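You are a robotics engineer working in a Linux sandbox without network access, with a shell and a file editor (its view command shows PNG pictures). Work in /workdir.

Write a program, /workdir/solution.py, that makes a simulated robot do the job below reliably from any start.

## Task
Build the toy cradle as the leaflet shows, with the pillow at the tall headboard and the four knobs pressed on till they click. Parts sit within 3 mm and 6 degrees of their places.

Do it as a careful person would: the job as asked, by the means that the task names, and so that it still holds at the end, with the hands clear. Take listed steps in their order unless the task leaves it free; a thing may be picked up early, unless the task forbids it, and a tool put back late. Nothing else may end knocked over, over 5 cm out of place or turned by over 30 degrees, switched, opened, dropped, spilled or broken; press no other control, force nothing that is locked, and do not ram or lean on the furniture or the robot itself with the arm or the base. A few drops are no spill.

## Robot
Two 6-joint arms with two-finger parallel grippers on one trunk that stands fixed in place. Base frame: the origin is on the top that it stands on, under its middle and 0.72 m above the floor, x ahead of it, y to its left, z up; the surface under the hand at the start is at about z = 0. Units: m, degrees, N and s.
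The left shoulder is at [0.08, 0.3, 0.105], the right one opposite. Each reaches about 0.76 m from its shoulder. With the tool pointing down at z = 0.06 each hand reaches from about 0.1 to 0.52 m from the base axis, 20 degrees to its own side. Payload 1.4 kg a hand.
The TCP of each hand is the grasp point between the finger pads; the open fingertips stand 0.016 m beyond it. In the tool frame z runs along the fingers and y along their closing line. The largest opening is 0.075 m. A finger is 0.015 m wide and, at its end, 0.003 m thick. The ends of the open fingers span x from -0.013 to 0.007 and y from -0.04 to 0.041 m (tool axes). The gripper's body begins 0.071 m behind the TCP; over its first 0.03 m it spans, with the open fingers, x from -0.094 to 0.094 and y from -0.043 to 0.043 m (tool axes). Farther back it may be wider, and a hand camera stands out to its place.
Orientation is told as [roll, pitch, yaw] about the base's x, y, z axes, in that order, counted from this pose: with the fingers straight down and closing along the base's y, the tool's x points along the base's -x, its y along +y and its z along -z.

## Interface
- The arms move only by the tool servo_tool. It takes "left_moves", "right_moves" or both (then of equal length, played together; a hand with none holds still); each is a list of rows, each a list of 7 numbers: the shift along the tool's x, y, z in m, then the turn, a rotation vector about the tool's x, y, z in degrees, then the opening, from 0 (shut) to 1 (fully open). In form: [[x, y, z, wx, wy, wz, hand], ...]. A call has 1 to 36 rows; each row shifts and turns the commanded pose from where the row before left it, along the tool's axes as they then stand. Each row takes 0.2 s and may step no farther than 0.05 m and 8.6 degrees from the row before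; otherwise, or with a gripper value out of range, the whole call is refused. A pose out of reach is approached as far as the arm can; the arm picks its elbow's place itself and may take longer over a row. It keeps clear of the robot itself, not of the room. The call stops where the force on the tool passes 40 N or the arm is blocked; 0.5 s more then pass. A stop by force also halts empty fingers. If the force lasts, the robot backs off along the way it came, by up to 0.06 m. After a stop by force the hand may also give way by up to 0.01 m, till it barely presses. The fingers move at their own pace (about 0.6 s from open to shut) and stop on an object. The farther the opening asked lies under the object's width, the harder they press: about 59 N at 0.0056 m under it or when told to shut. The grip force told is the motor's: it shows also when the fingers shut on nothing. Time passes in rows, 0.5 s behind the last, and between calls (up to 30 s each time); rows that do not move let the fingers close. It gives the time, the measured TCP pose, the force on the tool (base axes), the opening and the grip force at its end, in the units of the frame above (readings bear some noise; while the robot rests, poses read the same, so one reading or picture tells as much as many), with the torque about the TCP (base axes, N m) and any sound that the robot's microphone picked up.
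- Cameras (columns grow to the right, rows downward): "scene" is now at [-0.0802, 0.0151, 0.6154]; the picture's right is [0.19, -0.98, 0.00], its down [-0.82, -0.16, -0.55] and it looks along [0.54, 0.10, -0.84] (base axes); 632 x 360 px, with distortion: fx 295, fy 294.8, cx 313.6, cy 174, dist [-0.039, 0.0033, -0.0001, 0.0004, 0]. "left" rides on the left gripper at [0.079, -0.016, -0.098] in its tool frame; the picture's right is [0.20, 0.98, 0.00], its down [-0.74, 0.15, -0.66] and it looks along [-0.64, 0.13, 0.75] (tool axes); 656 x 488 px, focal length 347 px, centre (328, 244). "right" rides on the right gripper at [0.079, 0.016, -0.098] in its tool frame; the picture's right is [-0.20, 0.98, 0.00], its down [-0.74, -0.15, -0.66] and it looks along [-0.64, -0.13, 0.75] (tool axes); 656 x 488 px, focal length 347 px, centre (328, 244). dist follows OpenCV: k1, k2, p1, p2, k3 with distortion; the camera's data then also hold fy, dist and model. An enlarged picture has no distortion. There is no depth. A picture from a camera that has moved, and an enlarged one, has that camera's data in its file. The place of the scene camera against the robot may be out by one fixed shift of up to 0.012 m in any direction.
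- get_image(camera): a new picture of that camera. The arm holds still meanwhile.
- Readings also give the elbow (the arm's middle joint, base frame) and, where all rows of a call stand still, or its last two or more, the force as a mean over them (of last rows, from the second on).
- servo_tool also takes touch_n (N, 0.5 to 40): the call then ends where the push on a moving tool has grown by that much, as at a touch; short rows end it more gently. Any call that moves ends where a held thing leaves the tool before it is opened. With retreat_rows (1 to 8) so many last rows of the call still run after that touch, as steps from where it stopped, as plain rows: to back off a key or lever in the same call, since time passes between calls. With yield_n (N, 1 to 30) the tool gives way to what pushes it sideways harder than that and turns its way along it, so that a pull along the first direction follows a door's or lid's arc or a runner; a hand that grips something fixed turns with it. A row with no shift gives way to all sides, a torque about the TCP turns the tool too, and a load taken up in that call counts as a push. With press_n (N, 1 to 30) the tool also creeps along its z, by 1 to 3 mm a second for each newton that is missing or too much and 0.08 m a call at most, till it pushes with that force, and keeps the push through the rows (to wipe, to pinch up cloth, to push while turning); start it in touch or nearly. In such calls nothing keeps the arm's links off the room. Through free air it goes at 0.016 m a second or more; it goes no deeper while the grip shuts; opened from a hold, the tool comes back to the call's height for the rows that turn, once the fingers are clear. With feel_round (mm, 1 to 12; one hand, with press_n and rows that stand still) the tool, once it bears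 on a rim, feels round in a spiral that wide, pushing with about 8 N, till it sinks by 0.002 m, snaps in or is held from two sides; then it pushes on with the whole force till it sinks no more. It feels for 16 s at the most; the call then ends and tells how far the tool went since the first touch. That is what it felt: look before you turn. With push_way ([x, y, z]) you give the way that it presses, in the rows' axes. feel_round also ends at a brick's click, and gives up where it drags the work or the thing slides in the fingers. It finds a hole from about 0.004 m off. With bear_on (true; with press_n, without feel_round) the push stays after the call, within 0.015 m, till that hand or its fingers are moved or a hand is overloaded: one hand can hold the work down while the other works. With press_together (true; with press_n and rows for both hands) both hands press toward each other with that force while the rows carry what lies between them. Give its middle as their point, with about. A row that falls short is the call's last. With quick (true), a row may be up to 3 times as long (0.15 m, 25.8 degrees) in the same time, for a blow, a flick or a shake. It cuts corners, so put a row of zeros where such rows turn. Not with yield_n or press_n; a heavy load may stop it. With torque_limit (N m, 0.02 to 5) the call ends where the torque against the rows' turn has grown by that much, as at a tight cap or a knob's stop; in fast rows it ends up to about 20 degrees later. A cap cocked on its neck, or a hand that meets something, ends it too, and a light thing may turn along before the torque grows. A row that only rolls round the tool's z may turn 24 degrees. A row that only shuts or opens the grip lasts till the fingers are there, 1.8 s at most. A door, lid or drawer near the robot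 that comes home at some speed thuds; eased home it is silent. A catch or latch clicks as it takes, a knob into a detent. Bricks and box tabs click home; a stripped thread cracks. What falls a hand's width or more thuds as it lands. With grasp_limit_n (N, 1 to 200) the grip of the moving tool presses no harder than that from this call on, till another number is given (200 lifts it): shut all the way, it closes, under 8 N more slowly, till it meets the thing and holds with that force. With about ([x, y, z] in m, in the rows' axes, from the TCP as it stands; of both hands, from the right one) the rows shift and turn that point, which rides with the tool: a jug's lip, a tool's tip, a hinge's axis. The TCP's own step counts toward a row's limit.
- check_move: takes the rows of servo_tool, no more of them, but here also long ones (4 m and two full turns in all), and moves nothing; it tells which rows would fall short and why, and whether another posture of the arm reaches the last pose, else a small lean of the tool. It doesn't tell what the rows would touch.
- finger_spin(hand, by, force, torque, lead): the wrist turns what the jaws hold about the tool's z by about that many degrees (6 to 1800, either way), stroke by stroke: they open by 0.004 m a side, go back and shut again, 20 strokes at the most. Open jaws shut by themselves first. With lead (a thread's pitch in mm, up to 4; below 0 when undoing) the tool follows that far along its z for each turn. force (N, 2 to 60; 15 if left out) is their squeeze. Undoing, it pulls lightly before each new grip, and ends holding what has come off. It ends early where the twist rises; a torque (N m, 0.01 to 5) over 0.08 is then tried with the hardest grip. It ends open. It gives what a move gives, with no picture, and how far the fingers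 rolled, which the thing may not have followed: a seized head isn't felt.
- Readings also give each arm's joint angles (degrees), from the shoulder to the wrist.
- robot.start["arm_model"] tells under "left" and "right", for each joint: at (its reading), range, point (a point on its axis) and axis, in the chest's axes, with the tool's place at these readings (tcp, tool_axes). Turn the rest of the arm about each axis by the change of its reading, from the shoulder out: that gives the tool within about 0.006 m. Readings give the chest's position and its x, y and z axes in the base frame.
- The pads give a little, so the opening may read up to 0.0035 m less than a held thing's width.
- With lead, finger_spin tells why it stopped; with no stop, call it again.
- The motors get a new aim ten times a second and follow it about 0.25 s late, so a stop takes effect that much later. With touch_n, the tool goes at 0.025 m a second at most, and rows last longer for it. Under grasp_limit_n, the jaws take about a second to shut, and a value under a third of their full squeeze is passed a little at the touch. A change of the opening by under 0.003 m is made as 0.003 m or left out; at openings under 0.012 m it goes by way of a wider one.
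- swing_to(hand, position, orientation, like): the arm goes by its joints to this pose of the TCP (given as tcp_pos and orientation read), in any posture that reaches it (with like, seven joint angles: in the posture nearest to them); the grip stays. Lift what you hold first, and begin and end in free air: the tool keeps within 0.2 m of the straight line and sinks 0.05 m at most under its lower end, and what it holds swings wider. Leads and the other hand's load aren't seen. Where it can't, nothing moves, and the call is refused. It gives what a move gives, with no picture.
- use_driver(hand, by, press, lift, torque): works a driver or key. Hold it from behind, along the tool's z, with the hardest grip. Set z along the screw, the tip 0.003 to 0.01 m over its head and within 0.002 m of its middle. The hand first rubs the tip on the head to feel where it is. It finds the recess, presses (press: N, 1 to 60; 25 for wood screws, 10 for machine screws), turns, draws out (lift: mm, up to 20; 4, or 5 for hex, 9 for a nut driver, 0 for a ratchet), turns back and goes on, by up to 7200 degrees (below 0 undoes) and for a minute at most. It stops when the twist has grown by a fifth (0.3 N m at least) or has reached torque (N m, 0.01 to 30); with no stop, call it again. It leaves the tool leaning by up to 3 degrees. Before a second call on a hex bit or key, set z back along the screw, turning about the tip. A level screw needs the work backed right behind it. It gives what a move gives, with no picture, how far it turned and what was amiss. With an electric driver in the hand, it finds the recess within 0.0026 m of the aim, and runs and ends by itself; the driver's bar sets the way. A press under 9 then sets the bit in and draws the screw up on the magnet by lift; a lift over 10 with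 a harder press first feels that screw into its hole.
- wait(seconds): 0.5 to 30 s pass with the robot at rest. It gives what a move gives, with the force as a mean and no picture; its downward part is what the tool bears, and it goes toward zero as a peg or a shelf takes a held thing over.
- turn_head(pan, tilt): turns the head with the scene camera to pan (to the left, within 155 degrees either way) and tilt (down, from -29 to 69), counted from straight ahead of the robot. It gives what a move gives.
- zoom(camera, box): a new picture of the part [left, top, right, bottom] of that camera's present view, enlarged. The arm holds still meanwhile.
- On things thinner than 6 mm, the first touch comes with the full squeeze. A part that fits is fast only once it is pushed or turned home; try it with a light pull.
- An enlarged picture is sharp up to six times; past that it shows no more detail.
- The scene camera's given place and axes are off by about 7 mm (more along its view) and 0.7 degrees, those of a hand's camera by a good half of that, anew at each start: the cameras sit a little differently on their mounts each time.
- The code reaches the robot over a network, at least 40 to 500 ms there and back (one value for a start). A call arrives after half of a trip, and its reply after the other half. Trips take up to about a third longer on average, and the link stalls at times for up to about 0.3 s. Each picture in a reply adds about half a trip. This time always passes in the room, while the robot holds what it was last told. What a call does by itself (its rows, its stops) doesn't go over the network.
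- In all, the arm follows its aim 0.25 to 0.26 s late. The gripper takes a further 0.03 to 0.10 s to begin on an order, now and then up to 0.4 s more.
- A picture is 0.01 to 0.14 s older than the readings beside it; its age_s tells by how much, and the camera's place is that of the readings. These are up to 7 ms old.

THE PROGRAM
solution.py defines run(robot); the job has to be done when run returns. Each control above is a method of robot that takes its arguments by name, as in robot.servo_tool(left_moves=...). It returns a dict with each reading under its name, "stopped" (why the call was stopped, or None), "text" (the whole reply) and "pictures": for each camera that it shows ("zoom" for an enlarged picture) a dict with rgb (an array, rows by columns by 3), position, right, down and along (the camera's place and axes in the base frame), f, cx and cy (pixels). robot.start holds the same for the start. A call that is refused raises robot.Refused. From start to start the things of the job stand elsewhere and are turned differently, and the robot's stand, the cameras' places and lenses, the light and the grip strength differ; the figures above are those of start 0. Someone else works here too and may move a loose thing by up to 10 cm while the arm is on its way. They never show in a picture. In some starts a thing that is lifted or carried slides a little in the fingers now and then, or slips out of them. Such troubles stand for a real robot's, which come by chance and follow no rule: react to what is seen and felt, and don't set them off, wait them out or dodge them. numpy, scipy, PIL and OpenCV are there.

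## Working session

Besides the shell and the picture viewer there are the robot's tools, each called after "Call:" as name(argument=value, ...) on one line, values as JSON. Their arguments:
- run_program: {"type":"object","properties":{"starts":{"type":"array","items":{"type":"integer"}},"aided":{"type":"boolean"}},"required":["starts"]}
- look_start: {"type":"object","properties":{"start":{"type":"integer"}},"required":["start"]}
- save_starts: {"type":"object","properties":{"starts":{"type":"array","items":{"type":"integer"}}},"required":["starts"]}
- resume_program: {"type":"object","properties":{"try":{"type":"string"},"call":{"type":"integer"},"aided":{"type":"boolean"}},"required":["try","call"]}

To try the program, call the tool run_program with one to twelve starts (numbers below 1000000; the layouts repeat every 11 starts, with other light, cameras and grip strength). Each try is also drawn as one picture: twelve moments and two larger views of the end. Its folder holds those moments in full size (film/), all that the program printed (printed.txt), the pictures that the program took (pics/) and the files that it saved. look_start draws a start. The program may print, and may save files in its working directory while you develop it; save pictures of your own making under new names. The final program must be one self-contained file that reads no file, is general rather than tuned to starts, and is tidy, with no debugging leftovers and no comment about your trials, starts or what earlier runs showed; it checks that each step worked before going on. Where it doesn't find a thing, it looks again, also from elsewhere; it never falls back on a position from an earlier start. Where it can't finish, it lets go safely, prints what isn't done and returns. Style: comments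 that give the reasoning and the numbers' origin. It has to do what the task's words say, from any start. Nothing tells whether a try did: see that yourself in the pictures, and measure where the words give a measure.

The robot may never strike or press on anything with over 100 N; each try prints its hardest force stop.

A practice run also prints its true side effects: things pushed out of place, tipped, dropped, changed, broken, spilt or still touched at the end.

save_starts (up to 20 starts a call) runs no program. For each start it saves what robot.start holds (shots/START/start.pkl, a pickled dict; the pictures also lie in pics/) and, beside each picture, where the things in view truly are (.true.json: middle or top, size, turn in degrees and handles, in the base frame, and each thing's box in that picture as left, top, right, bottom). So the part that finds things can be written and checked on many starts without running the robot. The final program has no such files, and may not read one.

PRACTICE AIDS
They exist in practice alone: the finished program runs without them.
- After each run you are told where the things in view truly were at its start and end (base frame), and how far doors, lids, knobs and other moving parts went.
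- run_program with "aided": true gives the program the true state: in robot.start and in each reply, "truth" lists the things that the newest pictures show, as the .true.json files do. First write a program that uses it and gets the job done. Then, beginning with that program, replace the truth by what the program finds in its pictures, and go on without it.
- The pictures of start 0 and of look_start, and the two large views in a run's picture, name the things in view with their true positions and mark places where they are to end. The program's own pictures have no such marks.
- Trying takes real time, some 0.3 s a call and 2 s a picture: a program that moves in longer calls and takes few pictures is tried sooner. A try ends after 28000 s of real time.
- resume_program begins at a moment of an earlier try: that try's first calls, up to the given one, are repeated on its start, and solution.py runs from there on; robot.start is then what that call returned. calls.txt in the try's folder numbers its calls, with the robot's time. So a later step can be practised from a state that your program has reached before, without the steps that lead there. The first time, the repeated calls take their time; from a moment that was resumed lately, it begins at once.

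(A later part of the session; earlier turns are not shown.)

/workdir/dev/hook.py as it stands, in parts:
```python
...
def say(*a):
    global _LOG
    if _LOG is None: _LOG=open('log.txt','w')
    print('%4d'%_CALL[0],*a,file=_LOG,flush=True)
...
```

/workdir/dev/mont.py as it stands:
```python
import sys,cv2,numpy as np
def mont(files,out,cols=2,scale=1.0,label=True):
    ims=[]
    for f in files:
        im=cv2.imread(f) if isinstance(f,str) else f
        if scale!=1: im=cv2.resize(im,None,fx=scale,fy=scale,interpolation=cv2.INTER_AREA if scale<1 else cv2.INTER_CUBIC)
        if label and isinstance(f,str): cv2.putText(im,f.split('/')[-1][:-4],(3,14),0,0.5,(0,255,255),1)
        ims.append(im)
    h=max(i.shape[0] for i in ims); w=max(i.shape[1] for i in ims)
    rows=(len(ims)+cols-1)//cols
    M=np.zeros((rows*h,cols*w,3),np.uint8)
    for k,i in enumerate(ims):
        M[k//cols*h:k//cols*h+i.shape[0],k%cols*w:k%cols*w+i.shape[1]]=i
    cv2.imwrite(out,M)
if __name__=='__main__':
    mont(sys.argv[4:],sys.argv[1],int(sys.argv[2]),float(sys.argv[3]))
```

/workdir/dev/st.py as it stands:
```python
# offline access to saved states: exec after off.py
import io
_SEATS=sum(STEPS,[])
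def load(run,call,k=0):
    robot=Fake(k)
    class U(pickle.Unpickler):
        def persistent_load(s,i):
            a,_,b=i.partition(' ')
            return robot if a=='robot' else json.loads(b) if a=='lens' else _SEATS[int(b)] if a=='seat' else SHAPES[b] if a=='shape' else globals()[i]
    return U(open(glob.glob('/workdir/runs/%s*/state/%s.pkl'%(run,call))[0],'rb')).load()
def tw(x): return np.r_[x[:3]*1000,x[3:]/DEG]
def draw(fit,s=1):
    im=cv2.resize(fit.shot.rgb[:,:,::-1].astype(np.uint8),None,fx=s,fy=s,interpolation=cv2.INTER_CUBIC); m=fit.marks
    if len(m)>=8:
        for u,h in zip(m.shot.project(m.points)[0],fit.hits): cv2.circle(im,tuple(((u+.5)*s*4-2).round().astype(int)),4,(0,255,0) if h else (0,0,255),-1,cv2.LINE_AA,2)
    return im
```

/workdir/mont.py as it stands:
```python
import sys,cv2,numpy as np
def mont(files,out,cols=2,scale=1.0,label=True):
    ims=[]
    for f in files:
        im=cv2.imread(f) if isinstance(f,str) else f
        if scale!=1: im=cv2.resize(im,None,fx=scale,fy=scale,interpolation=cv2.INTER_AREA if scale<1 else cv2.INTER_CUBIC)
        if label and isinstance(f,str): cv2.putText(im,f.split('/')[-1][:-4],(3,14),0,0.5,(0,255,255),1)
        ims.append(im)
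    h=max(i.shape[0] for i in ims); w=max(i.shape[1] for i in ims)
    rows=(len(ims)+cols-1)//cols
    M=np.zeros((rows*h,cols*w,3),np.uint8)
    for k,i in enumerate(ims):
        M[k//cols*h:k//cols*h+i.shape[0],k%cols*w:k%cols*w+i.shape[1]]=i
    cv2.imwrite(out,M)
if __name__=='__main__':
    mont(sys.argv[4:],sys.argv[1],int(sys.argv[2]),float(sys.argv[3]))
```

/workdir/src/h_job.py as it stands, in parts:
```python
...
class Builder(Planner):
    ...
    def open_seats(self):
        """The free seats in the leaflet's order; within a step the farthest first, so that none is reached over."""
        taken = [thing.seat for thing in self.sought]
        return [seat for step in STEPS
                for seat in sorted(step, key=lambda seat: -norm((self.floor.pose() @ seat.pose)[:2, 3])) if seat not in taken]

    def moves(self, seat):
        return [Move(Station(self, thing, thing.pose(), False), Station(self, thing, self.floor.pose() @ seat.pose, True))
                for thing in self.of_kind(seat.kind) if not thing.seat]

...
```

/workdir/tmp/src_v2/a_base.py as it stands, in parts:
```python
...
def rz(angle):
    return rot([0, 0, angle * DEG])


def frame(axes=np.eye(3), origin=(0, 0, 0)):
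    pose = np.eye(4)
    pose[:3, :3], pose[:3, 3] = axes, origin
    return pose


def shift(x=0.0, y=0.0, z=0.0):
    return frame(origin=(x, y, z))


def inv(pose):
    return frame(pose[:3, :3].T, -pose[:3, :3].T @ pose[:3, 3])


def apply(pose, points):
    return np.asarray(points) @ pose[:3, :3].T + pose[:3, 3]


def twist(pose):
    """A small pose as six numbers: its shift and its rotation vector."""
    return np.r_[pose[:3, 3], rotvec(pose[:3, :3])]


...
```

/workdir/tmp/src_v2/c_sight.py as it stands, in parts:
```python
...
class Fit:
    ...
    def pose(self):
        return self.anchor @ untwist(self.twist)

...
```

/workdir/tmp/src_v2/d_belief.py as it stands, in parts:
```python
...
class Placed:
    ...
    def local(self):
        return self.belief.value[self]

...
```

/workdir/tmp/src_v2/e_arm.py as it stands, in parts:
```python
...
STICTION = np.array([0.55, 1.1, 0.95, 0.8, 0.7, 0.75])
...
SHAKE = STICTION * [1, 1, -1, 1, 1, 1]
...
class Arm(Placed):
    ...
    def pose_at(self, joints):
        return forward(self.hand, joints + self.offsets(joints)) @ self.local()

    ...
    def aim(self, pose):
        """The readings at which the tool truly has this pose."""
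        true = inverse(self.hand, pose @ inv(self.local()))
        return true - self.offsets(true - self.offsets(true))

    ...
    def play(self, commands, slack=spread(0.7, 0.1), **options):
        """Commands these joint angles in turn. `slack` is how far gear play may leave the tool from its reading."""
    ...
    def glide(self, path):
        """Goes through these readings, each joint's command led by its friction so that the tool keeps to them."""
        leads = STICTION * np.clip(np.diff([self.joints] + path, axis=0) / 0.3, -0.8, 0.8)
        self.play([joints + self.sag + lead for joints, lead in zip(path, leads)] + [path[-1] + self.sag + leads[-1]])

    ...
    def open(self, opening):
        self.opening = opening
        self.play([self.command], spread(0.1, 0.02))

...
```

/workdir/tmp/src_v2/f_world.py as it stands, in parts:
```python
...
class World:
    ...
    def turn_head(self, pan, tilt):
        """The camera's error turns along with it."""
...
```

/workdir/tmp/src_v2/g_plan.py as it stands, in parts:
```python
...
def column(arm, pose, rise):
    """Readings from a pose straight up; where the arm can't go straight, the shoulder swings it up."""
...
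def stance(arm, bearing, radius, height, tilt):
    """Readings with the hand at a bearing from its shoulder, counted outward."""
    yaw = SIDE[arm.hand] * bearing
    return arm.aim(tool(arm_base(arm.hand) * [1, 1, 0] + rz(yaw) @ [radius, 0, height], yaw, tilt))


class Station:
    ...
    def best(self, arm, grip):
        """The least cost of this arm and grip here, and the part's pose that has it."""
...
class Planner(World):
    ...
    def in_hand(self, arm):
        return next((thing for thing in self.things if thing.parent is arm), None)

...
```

View /workdir/tmp/m.png

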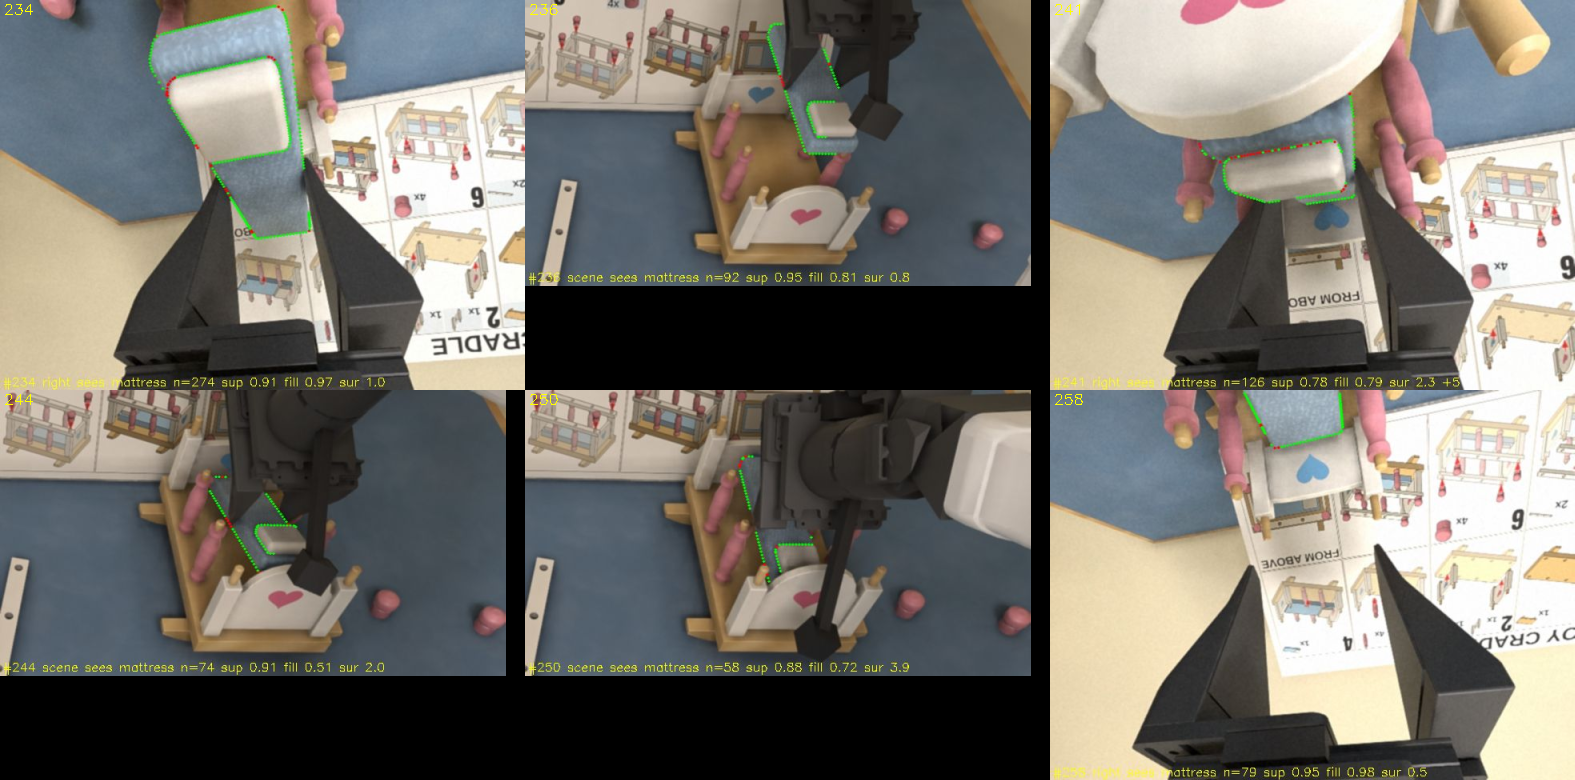

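```bash
cd /workdir && cat > dev/t8.py <<'E'
exec(open('/workdir/dev/off.py').read()); exec(open('/workdir/dev/st.py').read())
for run,call,k in (('023_start1',410,1),('023_start5',314,5),('023_start2',None,2)):
    if call is None:
        call=[int(l.split()[0]) for l in open('/workdir/runs/%s/log.txt'%run) if 'PICK mattress' in l][0]
    w=load(run,call,k); seat=w.open_seats()[0]; m=min(w.moves(seat),key=lambda m:m.cost)
    arm,g=m.arm,m.grip; c,P=m.target.best(arm,g); print(run,m.cost,c,tw(twist(inv(w.floor.pose()@seat.pose)@P)))
    for j in column(arm,P@g.hold,m.target.rise-0.028):
        T=inv(w.floor.pose())@arm.pose_at(j)@inv(g.hold); print(j,apply(T,[[.074,0,0],[-.074,0,0]]).ravel()*1000)
E
python3 dev/t8.py
```

```text
023_start1 3.1104166710273438 2.404564575727897 [ 0.01  0.01 28.    0.    0.    0.  ]
[ 33.88 -22.18 133.21  42.56 106.44  25.46] [ 74.01   0.01  64.   -73.99   0.01  64.  ]
[ 33.88 -22.35 131.93  43.99 106.44  25.46] [ 74.01   0.01  70.   -73.99   0.01  70.  ]
[ 33.88 -22.51 130.21  45.89 106.44  25.46] [ 74.01   0.01  78.   -73.99   0.01  78.  ]
[ 33.88 -22.63 127.85  48.36 106.44  25.46] [ 74.02   0.02  88.67 -73.98   0.02  88.67]
[ 33.88 -22.62 124.61  51.58 106.44  25.46] [ 74.02   0.02 102.89 -73.98   0.02 102.89]
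[ 33.88 -22.31 120.11  55.78 106.44  25.46] [ 74.02   0.03 121.85 -73.98   0.03 121.85]
[ 33.88 -21.67 115.14  60.11 106.44  25.46] [ 74.03   0.04 141.85 -73.97   0.04 141.85]
[ 33.88 -21.46 113.81  61.23 106.44  25.46] [ 74.03   0.04 147.05 -73.97   0.04 147.05]
023_start5 1.9084254573170705 1.868180213605327 [-0.  0. 28.  0.  0.  0.]
[  3.21   8.1  105.24  49.69  90.05   2.1 ] [ 74.   0.  64. -74.   0.  64.]
[  3.21   7.91 104.08  51.04  90.05   2.1 ] [ 74.   0.  70. -74.   0.  70.]
[  3.21   7.7  102.49  52.85  90.05   2.1 ] [ 74.   0.  78. -74.   0.  78.]
[  3.21   7.5  100.28  55.25  90.05   2.1 ] [ 74.     0.01  88.66 -74.     0.01  88.66]
[ 3.21  7.39 97.17 58.47 90.05  2.1 ] [ 74.     0.01 102.89 -74.     0.01 102.89]
[ 3.21  7.52 92.72 62.8  90.05  2.1 ] [ 74.     0.01 121.85 -74.     0.01 121.85]
[ 3.21  8.   87.59 67.43 90.05  2.1 ] [ 74.     0.01 141.85 -74.     0.01 141.85]
[ 3.21  8.19 86.19 68.64 90.05  2.1 ] [ 74.     0.01 147.   -74.     0.01 147.  ]
023_start2 4.089967040650321 4.054596999419201 [ 0.01  0.   28.    0.    0.    0.  ]
[ 67.2   34.47  67.43  73.99 109.61  77.91] [ 74.01   0.    64.   -73.99   0.    64.  ]
[ 67.2   34.54  65.95  75.4  109.61  77.91] [ 74.01   0.    70.   -73.99   0.    70.  ]
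[ 67.2   34.7   63.87  77.32 109.61  77.91] [ 74.02   0.    78.   -73.98   0.    78.  ]
[ 67.2   35.05  60.87  79.97 109.61  77.91] [ 74.02   0.    88.67 -73.98   0.    88.67]
[ 67.2   35.79  56.4   83.7  109.61  77.91] [ 74.03   0.   102.89 -73.97   0.   102.89]
[ 67.2   33.15  56.4   83.7  109.61  77.91] [ 73.97  -0.34 122.53 -74.03  -0.3  121.18]
[ 67.2   30.35  56.4   83.7  109.61  77.91] [ 73.71  -1.66 143.25 -74.26  -1.52 140.48]
[ 67.2   30.87  54.34  85.24 109.61  77.91] [ 73.71  -1.66 148.46 -74.26  -1.52 145.7 ]
```

```bash
cd /workdir && grep -n "PICK mattress" -B4 -A12 runs/023_start9/log.txt | cut -c1-170 | head -40; grep -n "PICK knob" -A10 runs/023_start1/log.txt | cut -c1-170 | head -14;  grep -n "PICK knob" -A14 runs/023_start2/log.txt | cut -c1-170 | head -24; sed -n 28,90p runs/023_start1/log.txt | cut -c1-150
```

```text
317- 266   misfit 0.27 spindle [   0.33   -0.62   -0.39    0.09   -0.4  -119.99]
318- 266   misfit 0.27 spindle [   0.33   -0.62   -0.39    0.09   -0.4  -119.99]
319- 266 SITS spindle floor (326.2 80.6 0.0 yaw 171.9 lean 0.0) TRUE [0.333, 0.077, 0.018] yaw 171.0 tilt 0 | TRUE [0.299, 0.037, 0.068] yaw -129.0 tilt 0
320- 268 stopover 6.350559462526155
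321: 268 PICK mattress right cost 3.9 tilt 30 at [53.   0.  20.5] (599.5 -303.0 -0.0 yaw 82.3 lean 0.0)
322- 270       #174 right sees mattress n=207 sup 0.26 fill 0.87 sur 4.8 [-4.73  0.54 13.21  1.66  2.94  3.13]
323- 270       #175 right sees mattress n=242 sup 0.37 fill 0.88 sur 4.9 +3 [-5.97 -3.29  9.28  1.09  5.29  0.25]
324- 270       #176 right sees mattress n=241 sup 0.40 fill 0.88 sur 5.3 +15 [-5.94 -1.65  9.62  4.63  5.35 -0.04]
325- 270       see -> False mattress
326- 270 !! pick Setback the mattress isn't where it was 
327- 274 guess [('0.83', '(598.0 -303.0 0.0 yaw 84.0 lean 0.0)'), ('0.65', '(568.0 -294.0 0.0 yaw 54.0 lean 0.0)'), ('0.63', '(628.0 -294.0 0.0 yaw 126.0 lean 0.0)'), ('0
328- 275       #177 scene sees mattress n=198 sup 0.87 fill 0.94 sur 1.1 [ 0.15 -1.67 -0.16  0.03 -0.03 -1.77]
329- 275 seek mattress True (599.6 -303.1 -0.0 yaw 82.3 lean 0.0)
330- 276 stopover 6.351400632768751
331: 276 PICK mattress right cost 3.9 tilt 30 at [53.   0.  20.5] (599.6 -303.1 -0.0 yaw 82.3 lean 0.0)
332- 278       #178 right sees mattress n=215 sup 0.26 fill 0.86 sur 4.5 [-5.73 -0.15 12.74  1.42  2.92  3.02]
333- 278       #179 right sees mattress n=242 sup 0.36 fill 0.86 sur 6.2 +3 [-5.47 -1.74 10.58  2.51  5.13  0.37]
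334- 278       #180 right sees mattress n=239 sup 0.40 fill 0.88 sur 4.9 +15 [-5.65 -1.87 10.15  4.03  5.34  0.13]
335- 278       see -> False mattress
336- 278 !! pick Setback the mattress isn't where it was 
337- 282 guess [('0.83', '(598.0 -303.0 0.0 yaw 84.0 lean 0.0)'), ('0.65', '(562.0 -285.0 0.0 yaw 36.0 lean 0.0)'), ('0.64', '(631.0 -294.0 0.0 yaw 126.0 lean 0.0)'), ('0
338- 283       #181 scene sees mattress n=198 sup 0.88 fill 0.94 sur 1.2 [ 0.08 -1.49 -0.18  0.03 -0.03 -1.77]
339- 283 seek mattress True (599.4 -303.1 -0.0 yaw 82.3 lean 0.0)
340- 284 stopover 6.3514522627572285
341: 284 PICK mattress right cost 3.9 tilt 30 at [53.   0.  20.5] (599.4 -303.1 -0.0 yaw 82.3 lean 0.0)
342- 286       #182 right sees mattress n=224 sup 0.30 fill 0.88 sur 5.3 [-5.14 -0.96 12.06  1.31  3.79  2.07]
343- 286       #183 right sees mattress n=237 sup 0.35 fill 0.87 sur 5.5 +3 [-5.68 -2.66  9.91  1.68  5.24  0.26]
344- 286       #184 right sees mattress n=235 sup 0.42 fill 0.88 sur 5.4 +15 [-5.79 -1.74  9.83  4.67  5.47 -0.05]
345- 286       see -> False mattress
346- 286 !! pick Setback the mattress isn't where it was 
347- 290 guess [('0.83', '(598.0 -303.0 0.0 yaw 84.0 lean 0.0)'), ('0.65', '(568.0 -294.0 0.0 yaw 54.0 lean 0.0)'), ('0.64', '(628.0 -294.0 0.0 yaw 126.0 lean 0.0)'), ('0
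348- 291       #185 scene sees mattress n=198 sup 0.88 fill 0.94 sur 1.2 [-0.01 -1.54 -0.17  0.03 -0.04 -1.74]
349- 291 seek mattress True (599.5 -303.2 -0.0 yaw 82.3 lean 0.0)
350- 292 stopover 6.351187536474587
351: 292 PICK mattress right cost 3.9 tilt 30 at [53.   0.  20.5] (599.5 -303.2 -0.0 yaw 82.3 lean 0.0)
352- 294       #186 right sees mattress n=229 sup 0.33 fill 0.85 sur 5.4 [-4.68 -0.56 11.8   1.55  3.5   2.22]
353- 294       #187 right sees mattress n=244 sup 0.37 fill 0.85 sur 5.5 +3 [-5.39 -2.74  9.38  1.86  5.09  0.49]
354- 294       #188 right sees mattress n=242 sup 0.41 fill 0.85 sur 4.9 +15 [-5.58 -2.22  9.01  4.19  5.32  0.1 ]
355- 294       see -> False mattress
356- 294 !! pick Setback the mattress isn't where it was 
742: 612 PICK knob right cost 0.0 tilt 20 at [0.  0.  9.5] (334.0 -347.1 -0.0 yaw 1.4 lean 0.0)
743- 614       #451 right sees knob n=15 sup 1.00 fill 1.00 sur 1.1 [-1.44 -0.93 -0.45 -0.07  0.11  0.06]
744- 614       see -> None knob
745- 614 !! pick Setback the knob isn't where it was 
746- 617 END clock 1356.7 cpu 59
549: 467 PICK knob left cost 0.1 tilt 20 at [0.  0.  9.5] (327.8 -146.4 -0.0 yaw -0.2 lean 0.0)
550- 469       #303 left sees knob n=41 sup 0.98 fill 1.00 sur 2.5 [-3.53 -1.36 -1.09 -0.08  0.2  -0.79]
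551- 470     settle err [ 0.18  0.45 -0.14  0.06  0.09  0.2 ]
552- 472     settle err [ 0.13  0.17 -0.14  0.18 -0.01  0.22]
553- 473       #304 left sees knob n=43 sup 1.00 fill 1.00 sur 1.4 [ 1.29  0.9   0.39 -0.04  0.02 -0.01]
554- 474     settle err [ 0.02 -0.18 -0.01 -0.07  0.03  0.18]
555- 476     settle err [ 0.03  0.15  0.45 -0.17  0.09 -0.07]
556- 477       #305 left sees knob n=49 sup 0.98 fill 1.00 sur 0.5 [-0.29 -0.22 -0.3  -0.01  0.02 -0.42]
557- 478     settle err [ 0.07  0.01 -0.14  0.15 -0.02  0.16]
558- 479       #306 left sees knob n=48 sup 1.00 fill 1.00 sur 1.6 [-0.59 -0.28 -0.11 -0.02  0.03 -0.17]
559- 479   home_in left 7.7 miss [-0.2  -0.07 -0.24  0.  ] n 2
560- 483   lower 7.7 went 4.8 F [-1.9  1.6  0.7]
561- 484   grasp w 18.3 off [1.71 0.   2.15 0.   0.27 0.  ]
562- 487       #307 left sees knob n=34 sup 0.97 fill 1.00 sur 1.3 [-0.27  0.34 -0.83  0.25  0.19  0.01]
563- 487       #308 scene sees knob n=18 sup 0.89 fill 1.00 sur 1.0 [-0.87  0.05 -0.79 -0.07 -0.06 -0.  ]
--
609: 519 PICK knob right cost 0.1 tilt 20 at [0.  0.  9.5] (378.3 -114.7 -0.0 yaw 1.1 lean 0.0)
610- 522       #329 right sees knob n=17 sup 1.00 fill 1.00 sur 0.8 [-0.85 -1.06 -1.14 -0.11  0.09 -0.19]
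611- 522       see -> None knob
612- 522 !! pick Setback the knob isn't where it was 
613- 526 guess [('0.97', '(379.0 -117.0 0.0 yaw 0.0 lean 0.0)'), ('0.55', '(376.0 501.0 0.0 yaw 0.0 lean 0.0)'), ('0.35', '(406.0 570.0 0.0 yaw 0.0 lean 0.0)'), ('0.32', 
614- 527       #330 scene sees knob n=41 sup 0.98 fill 1.00 sur 0.3 [-0.72  2.38 -0.   -0.   -0.   -0.5 ]
615- 527 seek knob True (378.2 -114.6 -0.0 yaw -0.5 lean 0.0)
616: 527 PICK knob right cost 0.1 tilt 20 at [0.  0.  9.5] (378.2 -114.6 -0.0 yaw -0.5 lean 0.0)
  15       #13 scene sees knob n=51 sup 1.00 fill 1.00 sur 0.4 [-1.05  3.36 -0.01  0.   -0.    0.3 ]
  15 seek knob True (258.2 -489.1 -0.0 yaw 0.3 lean 0.0)
  15 guess [('0.94', '(304.0 -543.0 0.0 yaw 0.0 lean 0.0)'), ('0.92', '(337.0 -351.0 0.0 yaw 0.0 lean 0.0)'), ('0.92', '(391.0 -429.0 0.0 yaw 0.0 lean
  16       #14 scene sees knob n=49 sup 0.96 fill 1.00 sur 0.4 [-1.27  3.13 -0.02  0.   -0.   -0.04]
  16 seek knob True (302.9 -540.3 -0.0 yaw -0.0 lean 0.0)
  16 guess [('0.92', '(391.0 -429.0 0.0 yaw 0.0 lean 0.0)'), ('0.91', '(337.0 -351.0 0.0 yaw 0.0 lean 0.0)'), ('0.62', '(394.0 186.0 0.0 yaw 0.0 lean 
  17       #15 scene sees knob n=45 sup 0.98 fill 1.00 sur 0.3 [-2.42  1.63 -0.01 -0.    0.    0.13]
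  17 seek knob True (388.9 -427.5 -0.0 yaw 0.1 lean 0.0)
  17 guess [('0.91', '(337.0 -351.0 0.0 yaw 0.0 lean 0.0)'), ('0.62', '(394.0 186.0 0.0 yaw 0.0 lean 0.0)'), ('0.42', '(424.0 240.0 0.0 yaw 0.0 lean 0
  18       #16 scene sees knob n=47 sup 0.94 fill 1.00 sur 0.4 [-1.21  0.72 -0.   -0.   -0.    1.64]
  18 seek knob True (335.9 -350.4 -0.0 yaw 1.6 lean 0.0)
  18 PICK headboard left cost 0.7 tilt 30 at [ 0.  0. 63.] (207.8 73.2 16.0 yaw 57.0 lean 0.0)
  20       #17 left sees holder n=153 sup 0.90 fill 0.97 sur 2.3 [23.13  4.24 -5.33  1.09 -2.26 -0.61]
  21     settle err [0.01 0.14 0.09 0.08 0.06 0.12]
  23     settle err [-0.02  0.02  0.05  0.08 -0.18  0.01]
  24       #18 left sees holder n=272 sup 0.93 fill 0.97 sur 1.2 [-1.05 -0.67  0.31  0.16 -0.11 -0.05]
  25     settle err [-0.27  0.06 -0.08  0.04 -0.04 -0.09]
  27     settle err [-0.22  0.03  0.05 -0.23 -0.19 -0.18]
  28       #19 left sees holder n=276 sup 0.94 fill 0.97 sur 0.7 [-0.34 -0.43 -0.01  0.07  0.02  0.07]
  28   home_in left 6.9 miss [0.59 0.23 0.61 0.22] n 1
  31   lower 6.9 went 7.9 F [-0.6  0.7 -1.1]
  32   grasp w 6.2 off [-0.73 -0.   -0.73 -0.   -0.09  0.  ]
  35       #20 left sees headboard n=151 sup 0.91 fill 0.97 sur 0.6 [-0.23 -0.31  0.05 -0.29  0.19  0.02]
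  35       #21 scene sees headboard n=151 sup 0.92 fill 0.99 sur 0.9 [-0.82 -0.1  -0.62  0.2   0.12  0.03]
  35 FIT headboard [84.  0. 36.]
  38       #22 left sees floor n=75 sup 1.00 fill 1.00 sur 0.7 [-1.18  2.11  2.46  0.33  0.13 -0.25]
  38       #23 left sees headboard n=167 sup 0.96 fill 0.96 sur 1.0 [ 0.05  0.19  0.09 -0.02 -0.03 -0.05]
  38       #24 scene sees floor n=168 sup 1.00 fill 1.00 sur 1.7 [-2.99 -1.94  0.1   0.02 -0.02 -0.19]
  38       #25 scene sees headboard n=131 sup 0.95 fill 0.99 sur 1.9 [ 0.07 -0.77  0.5   0.16 -0.1   0.07]
  39     settle err [ 0.18  0.01 -0.39  0.43  0.26  0.1 ]
  41     settle err [ 0.19  0.04  0.82 -0.2   0.01  0.08]
  43       #26 left sees floor n=142 sup 1.00 fill 1.00 sur 1.8 [ 1.3   1.3   1.81  0.06 -0.2   0.01]
  43       #27 left sees headboard n=167 sup 0.92 fill 0.95 sur 1.1 [ 0.06  0.03  0.08 -0.08 -0.02  0.01]
  43       #28 scene sees floor n=97 sup 0.99 fill 1.00 sur 0.6 [ 0.06 -0.09  0.05  0.01 -0.01  0.01]
  43       #29 scene sees headboard n=103 sup 0.97 fill 1.00 sur 2.3 [-0.13  0.69  0.05 -0.15 -0.09  0.03]
  44     settle err [-0.09  0.22  0.21  0.2   0.1  -0.12]
  46       #30 left sees floor n=126 sup 0.99 fill 1.00 sur 3.9 [-1.29 -0.81  0.15  0.03  0.02  0.15]
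  46       #31 left sees headboard n=170 sup 0.88 fill 0.96 sur 0.6 [ 0.05 -0.02 -0.04 -0.01 -0.01  0.  ]
  46       #32 scene sees floor n=104 sup 1.00 fill 1.00 sur 0.4 [ 0.03 -0.05  0.04  0.01 -0.    0.  ]
  46       #33 scene sees headboard n=111 sup 0.95 fill 1.00 sur 1.6 [-0.21  0.12 -0.17  0.04 -0.08  0.02]
  47     settle err [ 0.    0.27 -0.02  0.22  0.01 -0.01]
  49       #34 left sees floor n=125 sup 1.00 fill 1.00 sur 4.7 [ 1.33  0.82 -0.14  0.08 -0.03 -0.12]
  49       #35 left sees headboard n=172 sup 0.93 fill 0.95 sur 0.5 [ 0.04 -0.01 -0.02 -0.   -0.    0.  ]
  49       #36 scene sees floor n=109 sup 1.00 fill 1.00 sur 0.5 [ 0.   -0.04  0.05  0.01 -0.01  0.01]
  49       #37 scene sees headboard n=116 sup 0.96 fill 1.00 sur 2.0 [ 0.29  0.16  0.01 -0.04  0.02  0.04]
  50     settle err [ 0.03 -0.45  0.26 -0.34 -0.03 -0.03]
  52       #38 left sees floor n=116 sup 1.00 fill 1.00 sur 2.0 [-0.78 -0.43  0.29 -0.01  0.05  0.08]
  52       #39 left sees headboard n=171 sup 0.93 fill 0.95 sur 0.5 [ 0.03 -0.01 -0.   -0.02 -0.01  0.  ]
  52       #40 scene sees floor n=114 sup 1.00 fill 1.00 sur 0.2 [ 0.02 -0.    0.03  0.   -0.01  0.  ]
  52       #41 scene sees headboard n=106 sup 0.96 fill 1.00 sur 0.9 [-0.07  0.14 -0.09 -0.01 -0.05 -0.01]
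  53     settle err [-0.05 -0.19 -0.85  0.18 -0.08  0.  ]
  55       #42 left sees floor n=119 sup 0.97 fill 1.00 sur 0.4 [-0.04 -0.01 -0.11  0.   -0.02  0.01]
  55       #43 left sees headboard n=171 sup 0.92 fill 0.95 sur 0.4 [ 0.02 -0.02  0.01 -0.01 -0.01  0.  ]
  55       #44 scene sees floor n=117 sup 1.00 fill 1.00 sur 0.3 [ 0.02  0.    0.03  0.   -0.    0.01]
  55       #45 scene sees headboard n=106 sup 0.98 fill 1.00 sur 0.5 [ 0.02  0.04 -0.03 -0.01 -0.03  0.  ]
  55   home_in left 13.3 miss [ 0.74 -2.38  0.74 -2.38] n 5 hold [ 0.45 -0.06 -0.68  0.02 -0.23 -0.03]
  59   lower 18.3 went 14.2 F [-1.7  3.9  2.5]
  61     settle err [ 0.13  0.46  0.36 -0.02  0.3   0.06]
  63       #46 left sees floor n=127 sup 0.99 fill 1.00 sur 0.4 [0.25 0.23 0.38 0.03 0.01 0.01]
  63       #47 left sees headboard n=168 sup 0.93 fill 0.96 sur 0.5 [ 0.02 -0.01  0.03 -0.02 -0.01  0.  ]
  63       #48 scene sees floor n=100 sup 0.99 fill 1.00 sur 0.3 [-0.19 -0.23  0.01  0.    0.    0.  ]
  63       #49 scene sees headboard n=104 sup 0.96 fill 1.00 sur 0.7 [ 0.04  0.07 -0.1  -0.02 -0.04  0.03]
  64     settle err [ 0.07 -0.4   0.67 -0.23  0.01  0.03]
```

```bash
cd /workdir && python3 mont.py tmp/m.png 3 0.8 runs/023_start9/fits/{174,176,177}.jpg runs/023_start1/fits/{451,42,44}.jpg 2>/dev/null || python3 mont.py tmp/m.png 3 0.8 runs/023_start9/fits/{174,176,177}.jpg runs/023_start1/fits/{451,042,044}.jpg; sed -n 90,230p runs/023_start1/log.txt | grep -v "sees headboard\|scene sees" | cut -c1-130
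```

```text
  64     settle err [ 0.07 -0.4   0.67 -0.23  0.01  0.03]
  66       #50 left sees floor n=127 sup 1.00 fill 1.00 sur 1.5 [-0.45 -0.36 -0.28  0.01 -0.04  0.06]
  67     settle err [ 0.03  0.18 -0.55  0.09 -0.02  0.06]
  69       #54 left sees floor n=122 sup 1.00 fill 1.00 sur 1.8 [ 0.46  0.52 -0.03  0.04  0.01 -0.06]
  70     settle err [-0.16  0.06 -0.76  0.24 -0.1  -0.12]
  72       #58 left sees floor n=127 sup 0.99 fill 1.00 sur 3.1 [ 0.98  0.43 -0.3   0.02 -0.02 -0.1 ]
  73     settle err [ 0.14  0.11  0.17 -0.06  0.12  0.09]
  75       #62 left sees floor n=126 sup 1.00 fill 1.00 sur 3.6 [-1.63 -0.62  0.05 -0.02  0.08  0.09]
  75   home_in left 5.1 miss [-2.68 -0.24 -2.53 -0.25] n 5 hold [ 0.47 -0.07 -0.75 -0.   -0.24 -0.02]
  79   lower 10.1 went 5.6 F [-1.3  5.1  1.5]
  81     settle err [-0.13 -0.04  0.09 -0.3  -0.15 -0.11]
  83       #66 left sees floor n=127 sup 1.00 fill 1.00 sur 0.7 [ 1.66  0.87  0.23  0.03  0.03 -0.15]
  84     settle err [-0.08 -0.19  0.09  0.02 -0.03 -0.05]
  86       #70 left sees floor n=119 sup 1.00 fill 1.00 sur 4.3 [-1.23 -0.96 -0.32 -0.04  0.05  0.13]
  87     settle err [ 0.07  0.18 -0.54  0.53  0.02  0.06]
  89       #74 left sees floor n=117 sup 1.00 fill 1.00 sur 1.5 [-0.2  -0.22 -0.19  0.01 -0.04  0.08]
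  90     settle err [ 0.08 -0.25  0.64 -0.41  0.3   0.03]
  92       #78 left sees floor n=124 sup 1.00 fill 1.00 sur 1.4 [-0.36  0.07  0.3   0.05  0.03  0.05]
  93     settle err [ 0.05  0.25 -0.35  0.12 -0.05 -0.03]
  95       #82 left sees floor n=115 sup 1.00 fill 1.00 sur 1.6 [ 0.46  0.26 -0.23 -0.   -0.02 -0.06]
  95   home_in left 6.8 miss [ 0.05 -0.75  0.13 -0.75] n 5 hold [ 0.48 -0.07 -0.78 -0.02 -0.25 -0.02]
  99   lower 11.8 went 8.4 F [-1.6  3.8  2.6]
 101     settle err [ 0.11  0.27 -0.65  0.41  0.17  0.15]
 103       #86 left sees floor n=117 sup 1.00 fill 1.00 sur 0.3 [0.04 0.03 0.23 0.02 0.   0.14]
 104     settle err [ 0.   -0.08  0.01 -0.08  0.    0.09]
 106       #90 left sees floor n=123 sup 1.00 fill 1.00 sur 4.2 [ 1.06  0.8  -0.27  0.04 -0.01 -0.14]
 107     settle err [-0.16  0.4   0.4  -0.15 -0.11 -0.1 ]
 109       #94 left sees floor n=127 sup 1.00 fill 1.00 sur 0.9 [-0.31 -0.16  0.14  0.03  0.01  0.02]
 110     settle err [ 0.17 -0.31 -0.14 -0.04  0.21  0.08]
 112       #98 left sees floor n=119 sup 0.99 fill 1.00 sur 0.6 [-0.1  -0.21 -0.03 -0.    0.04  0.02]
 113     settle err [-0.16  0.14  0.6  -0.1  -0.06 -0.12]
 115       #102 left sees floor n=125 sup 1.00 fill 1.00 sur 1.0 [-0.4   0.13  0.3   0.04  0.02  0.03]
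 115   home_in left 2.3 miss [0.36 2.14 0.33 2.14] n 5 hold [ 0.48 -0.07 -0.79 -0.02 -0.26 -0.02]
 119   lower 7.3 went 3.0 F [-1.6  3.5  0.2]
 120 !! fit_in Setback the headboard didn't find its seat 
 123 FIT headboard [84.  0. 36.]
 126       #106 left sees floor n=37 sup 0.97 fill 1.00 sur 0.1 [-0.2   0.13  0.    0.   -0.01  0.07]
 127     settle err [ 0.12 -0.18 -0.29  0.18 -0.06  0.09]
 129     settle err [-0.07  0.07  0.25 -0.19 -0.04 -0.13]
 131       #110 left sees floor n=124 sup 1.00 fill 1.00 sur 1.1 [ 1.17  0.99 -0.18  0.14 -0.16 -0.06]
 132     settle err [ 0.07 -0.35 -0.52  0.26  0.05  0.12]
 134       #114 left sees floor n=116 sup 0.97 fill 1.00 sur 1.4 [-0.62 -0.21  0.17 -0.    0.05  0.07]
 135     settle err [ 0.02  0.57  0.4  -0.3  -0.12 -0.06]
 137       #118 left sees floor n=125 sup 1.00 fill 1.00 sur 2.3 [ 0.87  0.99  0.17  0.09 -0.01 -0.06]
 138     settle err [ 0.12  0.01 -0.03  0.02  0.16  0.11]
 140       #122 left sees floor n=121 sup 0.99 fill 1.00 sur 2.5 [-1.07 -0.64 -0.03 -0.03  0.07  0.08]
 141     settle err [-0.03 -0.26  0.56 -0.1   0.02  0.01]
 143       #126 left sees floor n=128 sup 1.00 fill 1.00 sur 1.2 [ 0.26  0.3  -0.12  0.08 -0.04  0.03]
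 143   home_in left 6.2 miss [0.08 1.93 0.   1.93] n 5 hold [ 0.49 -0.08 -0.8  -0.03 -0.27 -0.02]
 147   lower 11.2 went 7.5 F [-0.7 -1.   0.5]
 149     settle err [-0.   -0.19  0.53 -0.27 -0.14 -0.22]
 151       #130 left sees floor n=125 sup 1.00 fill 1.00 sur 0.7 [ 1.23  1.13 -0.05  0.09  0.01 -0.07]
 152     settle err [ 0.02 -0.16 -0.32  0.24  0.11  0.06]
 154       #135 left sees floor n=122 sup 0.97 fill 1.00 sur 3.1 [-1.06 -0.81  0.03 -0.03  0.08  0.11]
 155     settle err [ 0.03  0.07 -0.58 -0.09  0.16 -0.02]
 157       #139 left sees floor n=125 sup 0.96 fill 1.00 sur 1.6 [ 0.5   0.1  -0.35 -0.02 -0.02 -0.02]
 158     settle err [ 0.05  0.08  0.47 -0.34 -0.1   0.04]
 160       #143 left sees floor n=126 sup 1.00 fill 1.00 sur 1.3 [ 0.42  0.45  0.08  0.02  0.01 -0.06]
 161     settle err [-0.12  0.19 -0.42  0.58 -0.07  0.01]
 163       #147 left sees floor n=121 sup 1.00 fill 1.00 sur 3.1 [-1.04 -0.62  0.25 -0.02  0.09  0.07]
 163   home_in left 6.8 miss [-0.7   1.04 -0.78  1.03] n 5 hold [ 0.92 -0.1  -0.87 -0.05 -0.78 -0.01]
 167   lower 11.8 went 12.9 F [-0.6  2.7 -1.3]
 169   sink h 0.6 off [-0.14 -0.79 -0.54 -0.04 -0.31 -0.03] F [-0.8  0.8 -2.1]
 174       #151 left sees floor n=34 sup 1.00 fill 0.99 sur 0.2 [-0.46 -0.47  0.04 -0.01  0.02 -0.03]
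```

View /workdir/tmp/m.png

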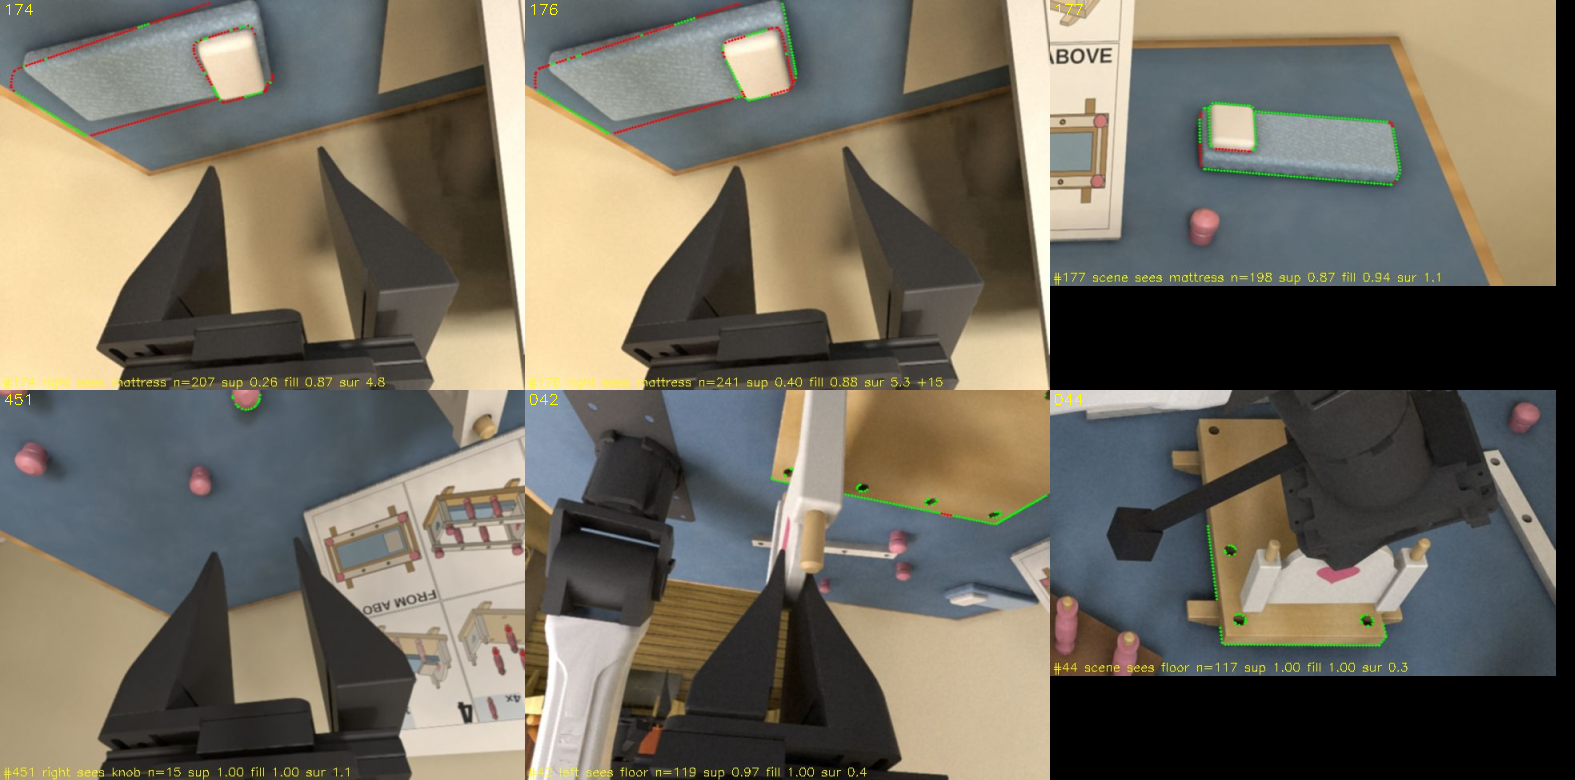

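```bash
cd /workdir && cat build.py && cat > dev/x_shake.py <<'E'
def _exp(w):
    w.turn_head(0,55)
    for arm in w.arms: arm.glide(column(arm, arm.pose(), 0.05)[1:] + [stance(arm, 0, 0.28, 0.24, 25)])
    w.arms[1].glide([stance(w.arms[1],100,.38,.2,20)])
    arm=w.arms[0]; R=np.random.default_rng(0)
    def sh(centre,sizes,n,pat=SHAKE):
        arm.play([centre + pat * size * (-1) ** k for k, size in enumerate(sizes) for _ in range(n)] + [centre] * 2)
    def ramp(centre,sizes,n,pat=SHAKE):
        pts=[centre]+[centre + pat * size * (-1) ** k for k, size in enumerate(sizes)]+[centre]
        arm.play([c for a,b in zip(pts,pts[1:]) for c in np.linspace(a,b,n+1)[1:]])
    for pose in (stance(arm,-62,.53,.19,30),stance(arm,-40,.36,.19,20)):
        arm.glide([pose]); say('POSE',pose)
        V={'now':lambda c:sh(c,np.linspace(1.8,.5,14),2),'slow3':lambda c:sh(c,np.linspace(1.8,.5,11),3),'fast':lambda c:sh(c,np.linspace(2.5,.3,32),1),
           'ramp3':lambda c:ramp(c,np.linspace(1.8,.5,11),3),'same':lambda c:sh(c,np.linspace(1.8,.5,14),2,STICTION),'low':lambda c:sh(c,np.linspace(1.5,.1,16),2)}
        for name,f in V.items():
            E=[]
            for k in range(8):
                c=pose+R.normal(0,.15,6); f(c); E.append(arm.joints-c)
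            E=np.array(E); say(name,'mean',E.mean(0),'sd',E.std(0),'j3',E[:,2],'j2',E[:,1])
Builder.build=_exp
E
python3 build.py dev dev/x_shake.py; ls dev/resume.txt
```

```text
import sys,glob
src=''.join(open(f).read() for f in sorted(glob.glob('/workdir/src/*.py'))).rstrip()+'\n'
if len(sys.argv)>1:
    for extra in sys.argv[2:]: src+='\n\n'+open(extra).read()
    src+='\n\n'+open('/workdir/dev/hook.py').read().replace("exec(open('/workdir/dev/hook2.py').read())",open('/workdir/dev/hook2.py').read())
open('/workdir/solution.py','w').write(src); compile(src,'solution.py','exec'); print(src.count('\n'),'lines')
1806 linesls: cannot access 'dev/resume.txt': No such file or directory
```

Call:
run_program(starts=[1], aided=true)

```text
start 1: the program ran to its end; ended at 733 s after 111 calls; force stops 0; side effects: none; picture: runs/024_start1/film.png
truly, at the start (base frame, m): cradle floor middle [0.273, -0.191, 0.018], turned 0.0 degrees; headboard middle [0.206, 0.078, 0.054], turned -122.0 degrees; footboard middle [0.179, 0.036, 0.053], turned -122.0 degrees; spindle middle [0.127, 0.01, 0.048], turned -122.0 degrees; spindle middle [0.177, -0.023, 0.048], turned -122.0 degrees; spindle middle [0.102, -0.029, 0.048], turned -122.0 degrees; spindle middle [0.152, -0.061, 0.048], turned -122.0 degrees; cradle mattress middle [0.59, -0.474, 0.013], turned -7.0 degrees; cradle rail middle [0.415, -0.138, 0.005], turned 97.0 degrees; cradle rail middle [0.262, -0.396, 0.005], turned 9.0 degrees; cradle knob middle [0.337, -0.343, 0.012], turned -24.0 degrees; cradle knob middle [0.391, -0.42, 0.012], turned 62.0 degrees; cradle knob middle [0.306, -0.533, 0.012], turned 37.0 degrees; steel weight middle [0.388, 0.28, 0.025], turned -90.0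 degrees; steel weight middle [0.388, 0.32, 0.025], turned -90.0 degrees; voice drum middle [0.388, 0.235, 0.025], turned -90.0 degrees
truly, at the end (base frame, m): cradle floor middle [0.273, -0.191, 0.018], turned 0.0 degrees; headboard middle [0.206, 0.078, 0.054], turned -122.0 degrees; footboard middle [0.179, 0.036, 0.053], turned -122.0 degrees; spindle middle [0.127, 0.01, 0.048], turned -122.0 degrees; spindle middle [0.177, -0.023, 0.048], turned -122.0 degrees; spindle middle [0.102, -0.029, 0.048], turned -122.0 degrees; spindle middle [0.152, -0.061, 0.048], turned -122.0 degrees; cradle mattress middle [0.59, -0.474, 0.013], turned -7.0 degrees; cradle rail middle [0.415, -0.138, 0.005], turned 97.0 degrees; cradle rail middle [0.262, -0.396, 0.005], turned 9.0 degrees; cradle knob middle [0.337, -0.343, 0.012], turned -24.0 degrees; cradle knob middle [0.391, -0.42, 0.012], turned 62.0 degrees; cradle knob middle [0.306, -0.533, 0.012], turned 37.0 degrees; cradle knob middle [0.262, -0.483, 0.012], turned -95.0 degrees; soother middle [0.388, 0.19, 0.015], turned -90.0 degrees; voice drum middle [0.388, 0.235, 0.025], turned -90.0 degrees
```

```bash
cd /workdir && cut -c1-250 runs/024_start1/log.txt
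```

```text
   6 POSE [62.   53.66 13.76 82.58 90.    0.  ]
  12    >> servo_tool None ["left hand out of reach, approached as far as the arm can: row 13 (row 13: the arm can't take that pose from this posture; short by 0.008 m and 2.0 degrees)"]
  14 now mean [-0.06 -3.13  7.85 -3.64 -0.09 -0.  ] sd [0.12 1.71 3.23 1.73 0.09 0.12] j3 [ 7.36  6.9   7.51  5.32  5.53  4.04 12.45 13.72] j2 [-1.85 -2.03 -3.43 -0.96 -2.78 -2.3  -5.65 -6.04]
  22 slow3 mean [-0.18 -5.8  11.97 -6.16 -0.1  -0.07] sd [0.07 0.49 0.99 0.43 0.06 0.07] j3 [12.28 10.89 12.46 12.61 12.9  13.26 10.67 10.67] j2 [-6.78 -5.81 -5.97 -5.87 -6.04 -5.38 -5.04 -5.5 ]
  30 fast mean [-0.26 -6.52 13.92 -6.94 -0.12 -0.1 ] sd [0.05 0.44 1.43 0.47 0.08 0.07] j3 [11.97 13.79 14.29 14.54 15.92 14.12 11.46 15.29] j2 [-5.76 -6.   -6.6  -6.57 -7.26 -6.6  -6.44 -6.9 ]
  38 ramp3 mean [-0.46 -6.95 14.14 -7.38 -0.23 -0.26] sd [0.06 0.27 0.66 0.24 0.03 0.05] j3 [13.92 15.37 13.7  14.24 14.1  14.33 14.52 12.91] j2 [-6.72 -7.08 -6.73 -7.35 -7.33 -7.01 -6.62 -6.75]
  54 same mean [-0.55 -6.7  14.82 -7.65 -0.24 -0.26] sd [0.09 0.76 1.91 0.88 0.08 0.11] j3 [17.04 14.28 16.26 10.76 15.52 14.77 16.54 13.37] j2 [-7.3  -6.33 -7.18 -5.11 -7.05 -7.5  -7.1  -6.04]
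  62 low mean [-0.56 -6.34 13.73 -6.9  -0.25 -0.38] sd [0.04 0.37 1.36 0.54 0.09 0.07] j3 [12.63 15.24 14.79 13.13 14.61 15.24 12.99 11.23] j2 [-6.11 -7.04 -6.45 -6.14 -6.56 -6.47 -6.28 -5.66]
  63 POSE [40.   12.28 75.94 71.78 90.    0.  ]
  71 now mean [-0.72 -0.34  0.95 -0.48 -0.29 -0.49] sd [0.1  0.14 0.22 0.13 0.05 0.11] j3 [1.13 0.65 0.96 0.95 1.31 0.62 1.05 0.93] j2 [-0.52 -0.19 -0.36 -0.12 -0.57 -0.28 -0.31 -0.37]
  79 slow3 mean [-0.61 -0.48  0.96 -0.38 -0.24 -0.41] sd [0.07 0.16 0.21 0.05 0.1  0.09] j3 [0.54 1.15 1.01 1.03 0.81 0.78 1.17 1.19] j2 [-0.29 -0.67 -0.71 -0.31 -0.56 -0.37 -0.59 -0.37]
  87 fast mean [-0.63 -0.3   1.07 -0.53 -0.24 -0.44] sd [0.07 0.1  0.21 0.11 0.02 0.07] j3 [1.01 1.29 0.82 1.11 0.99 1.02 1.49 0.84] j2 [-0.25 -0.3  -0.08 -0.32 -0.3  -0.37 -0.47 -0.32]
  95 ramp3 mean [-0.53 -0.36  1.13 -0.59 -0.31 -0.4 ] sd [0.06 0.15 0.21 0.21 0.07 0.08] j3 [1.12 1.02 0.88 0.99 1.59 1.15 1.34 0.99] j2 [-0.48 -0.3  -0.27 -0.34 -0.68 -0.21 -0.41 -0.22]
 103 same mean [-0.47 -0.36  1.07 -0.69 -0.31 -0.41] sd [0.1  0.17 0.44 0.2  0.05 0.19] j3 [0.42 1.48 1.58 1.32 1.39 1.01 0.33 1.03] j2 [-0.15 -0.41 -0.47 -0.34 -0.64 -0.1  -0.28 -0.47]
 111 low mean [-0.4  -0.55  1.53 -0.84 -0.25 -0.38] sd [0.08 0.15 0.21 0.17 0.06 0.11] j3 [1.44 1.65 1.37 1.49 1.38 1.33 2.01 1.57] j2 [-0.66 -0.75 -0.51 -0.53 -0.55 -0.24 -0.72 -0.44]
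 111 END clock 732.9 cpu 2
```

```bash
cd /workdir && cat > dev/t8.py <<'E'
exec(open('/workdir/dev/off.py').read()); exec(open('/workdir/dev/st.py').read())
w=load('023_start1',123,1); arm=w.arms[0]; t=w.in_hand(arm); seat=w.open_seats()[0]
for s in (0,180): print(arm.aim(w.floor.pose()@seat.pose@frame(rz(s))@shift(z=.018)@inv(t.local())))
print(arm.joints,arm.sag,w.belief.value['left'])
E
python3 dev/t8.py
```

```text
[ 76.08  65.85  13.63 130.92  98.28 166.07]
[ 72.78  36.92  55.78  60.24  82.11 -16.83]
[ 72.68  32.03  42.51  70.01  81.68 -16.95] [ 0.04 -0.6  -0.12 -0.33 -0.34  0.01] [ 0.54  0.26  0.15 -1.95 -1.    1.18  2.19  0.17 -0.01]
```

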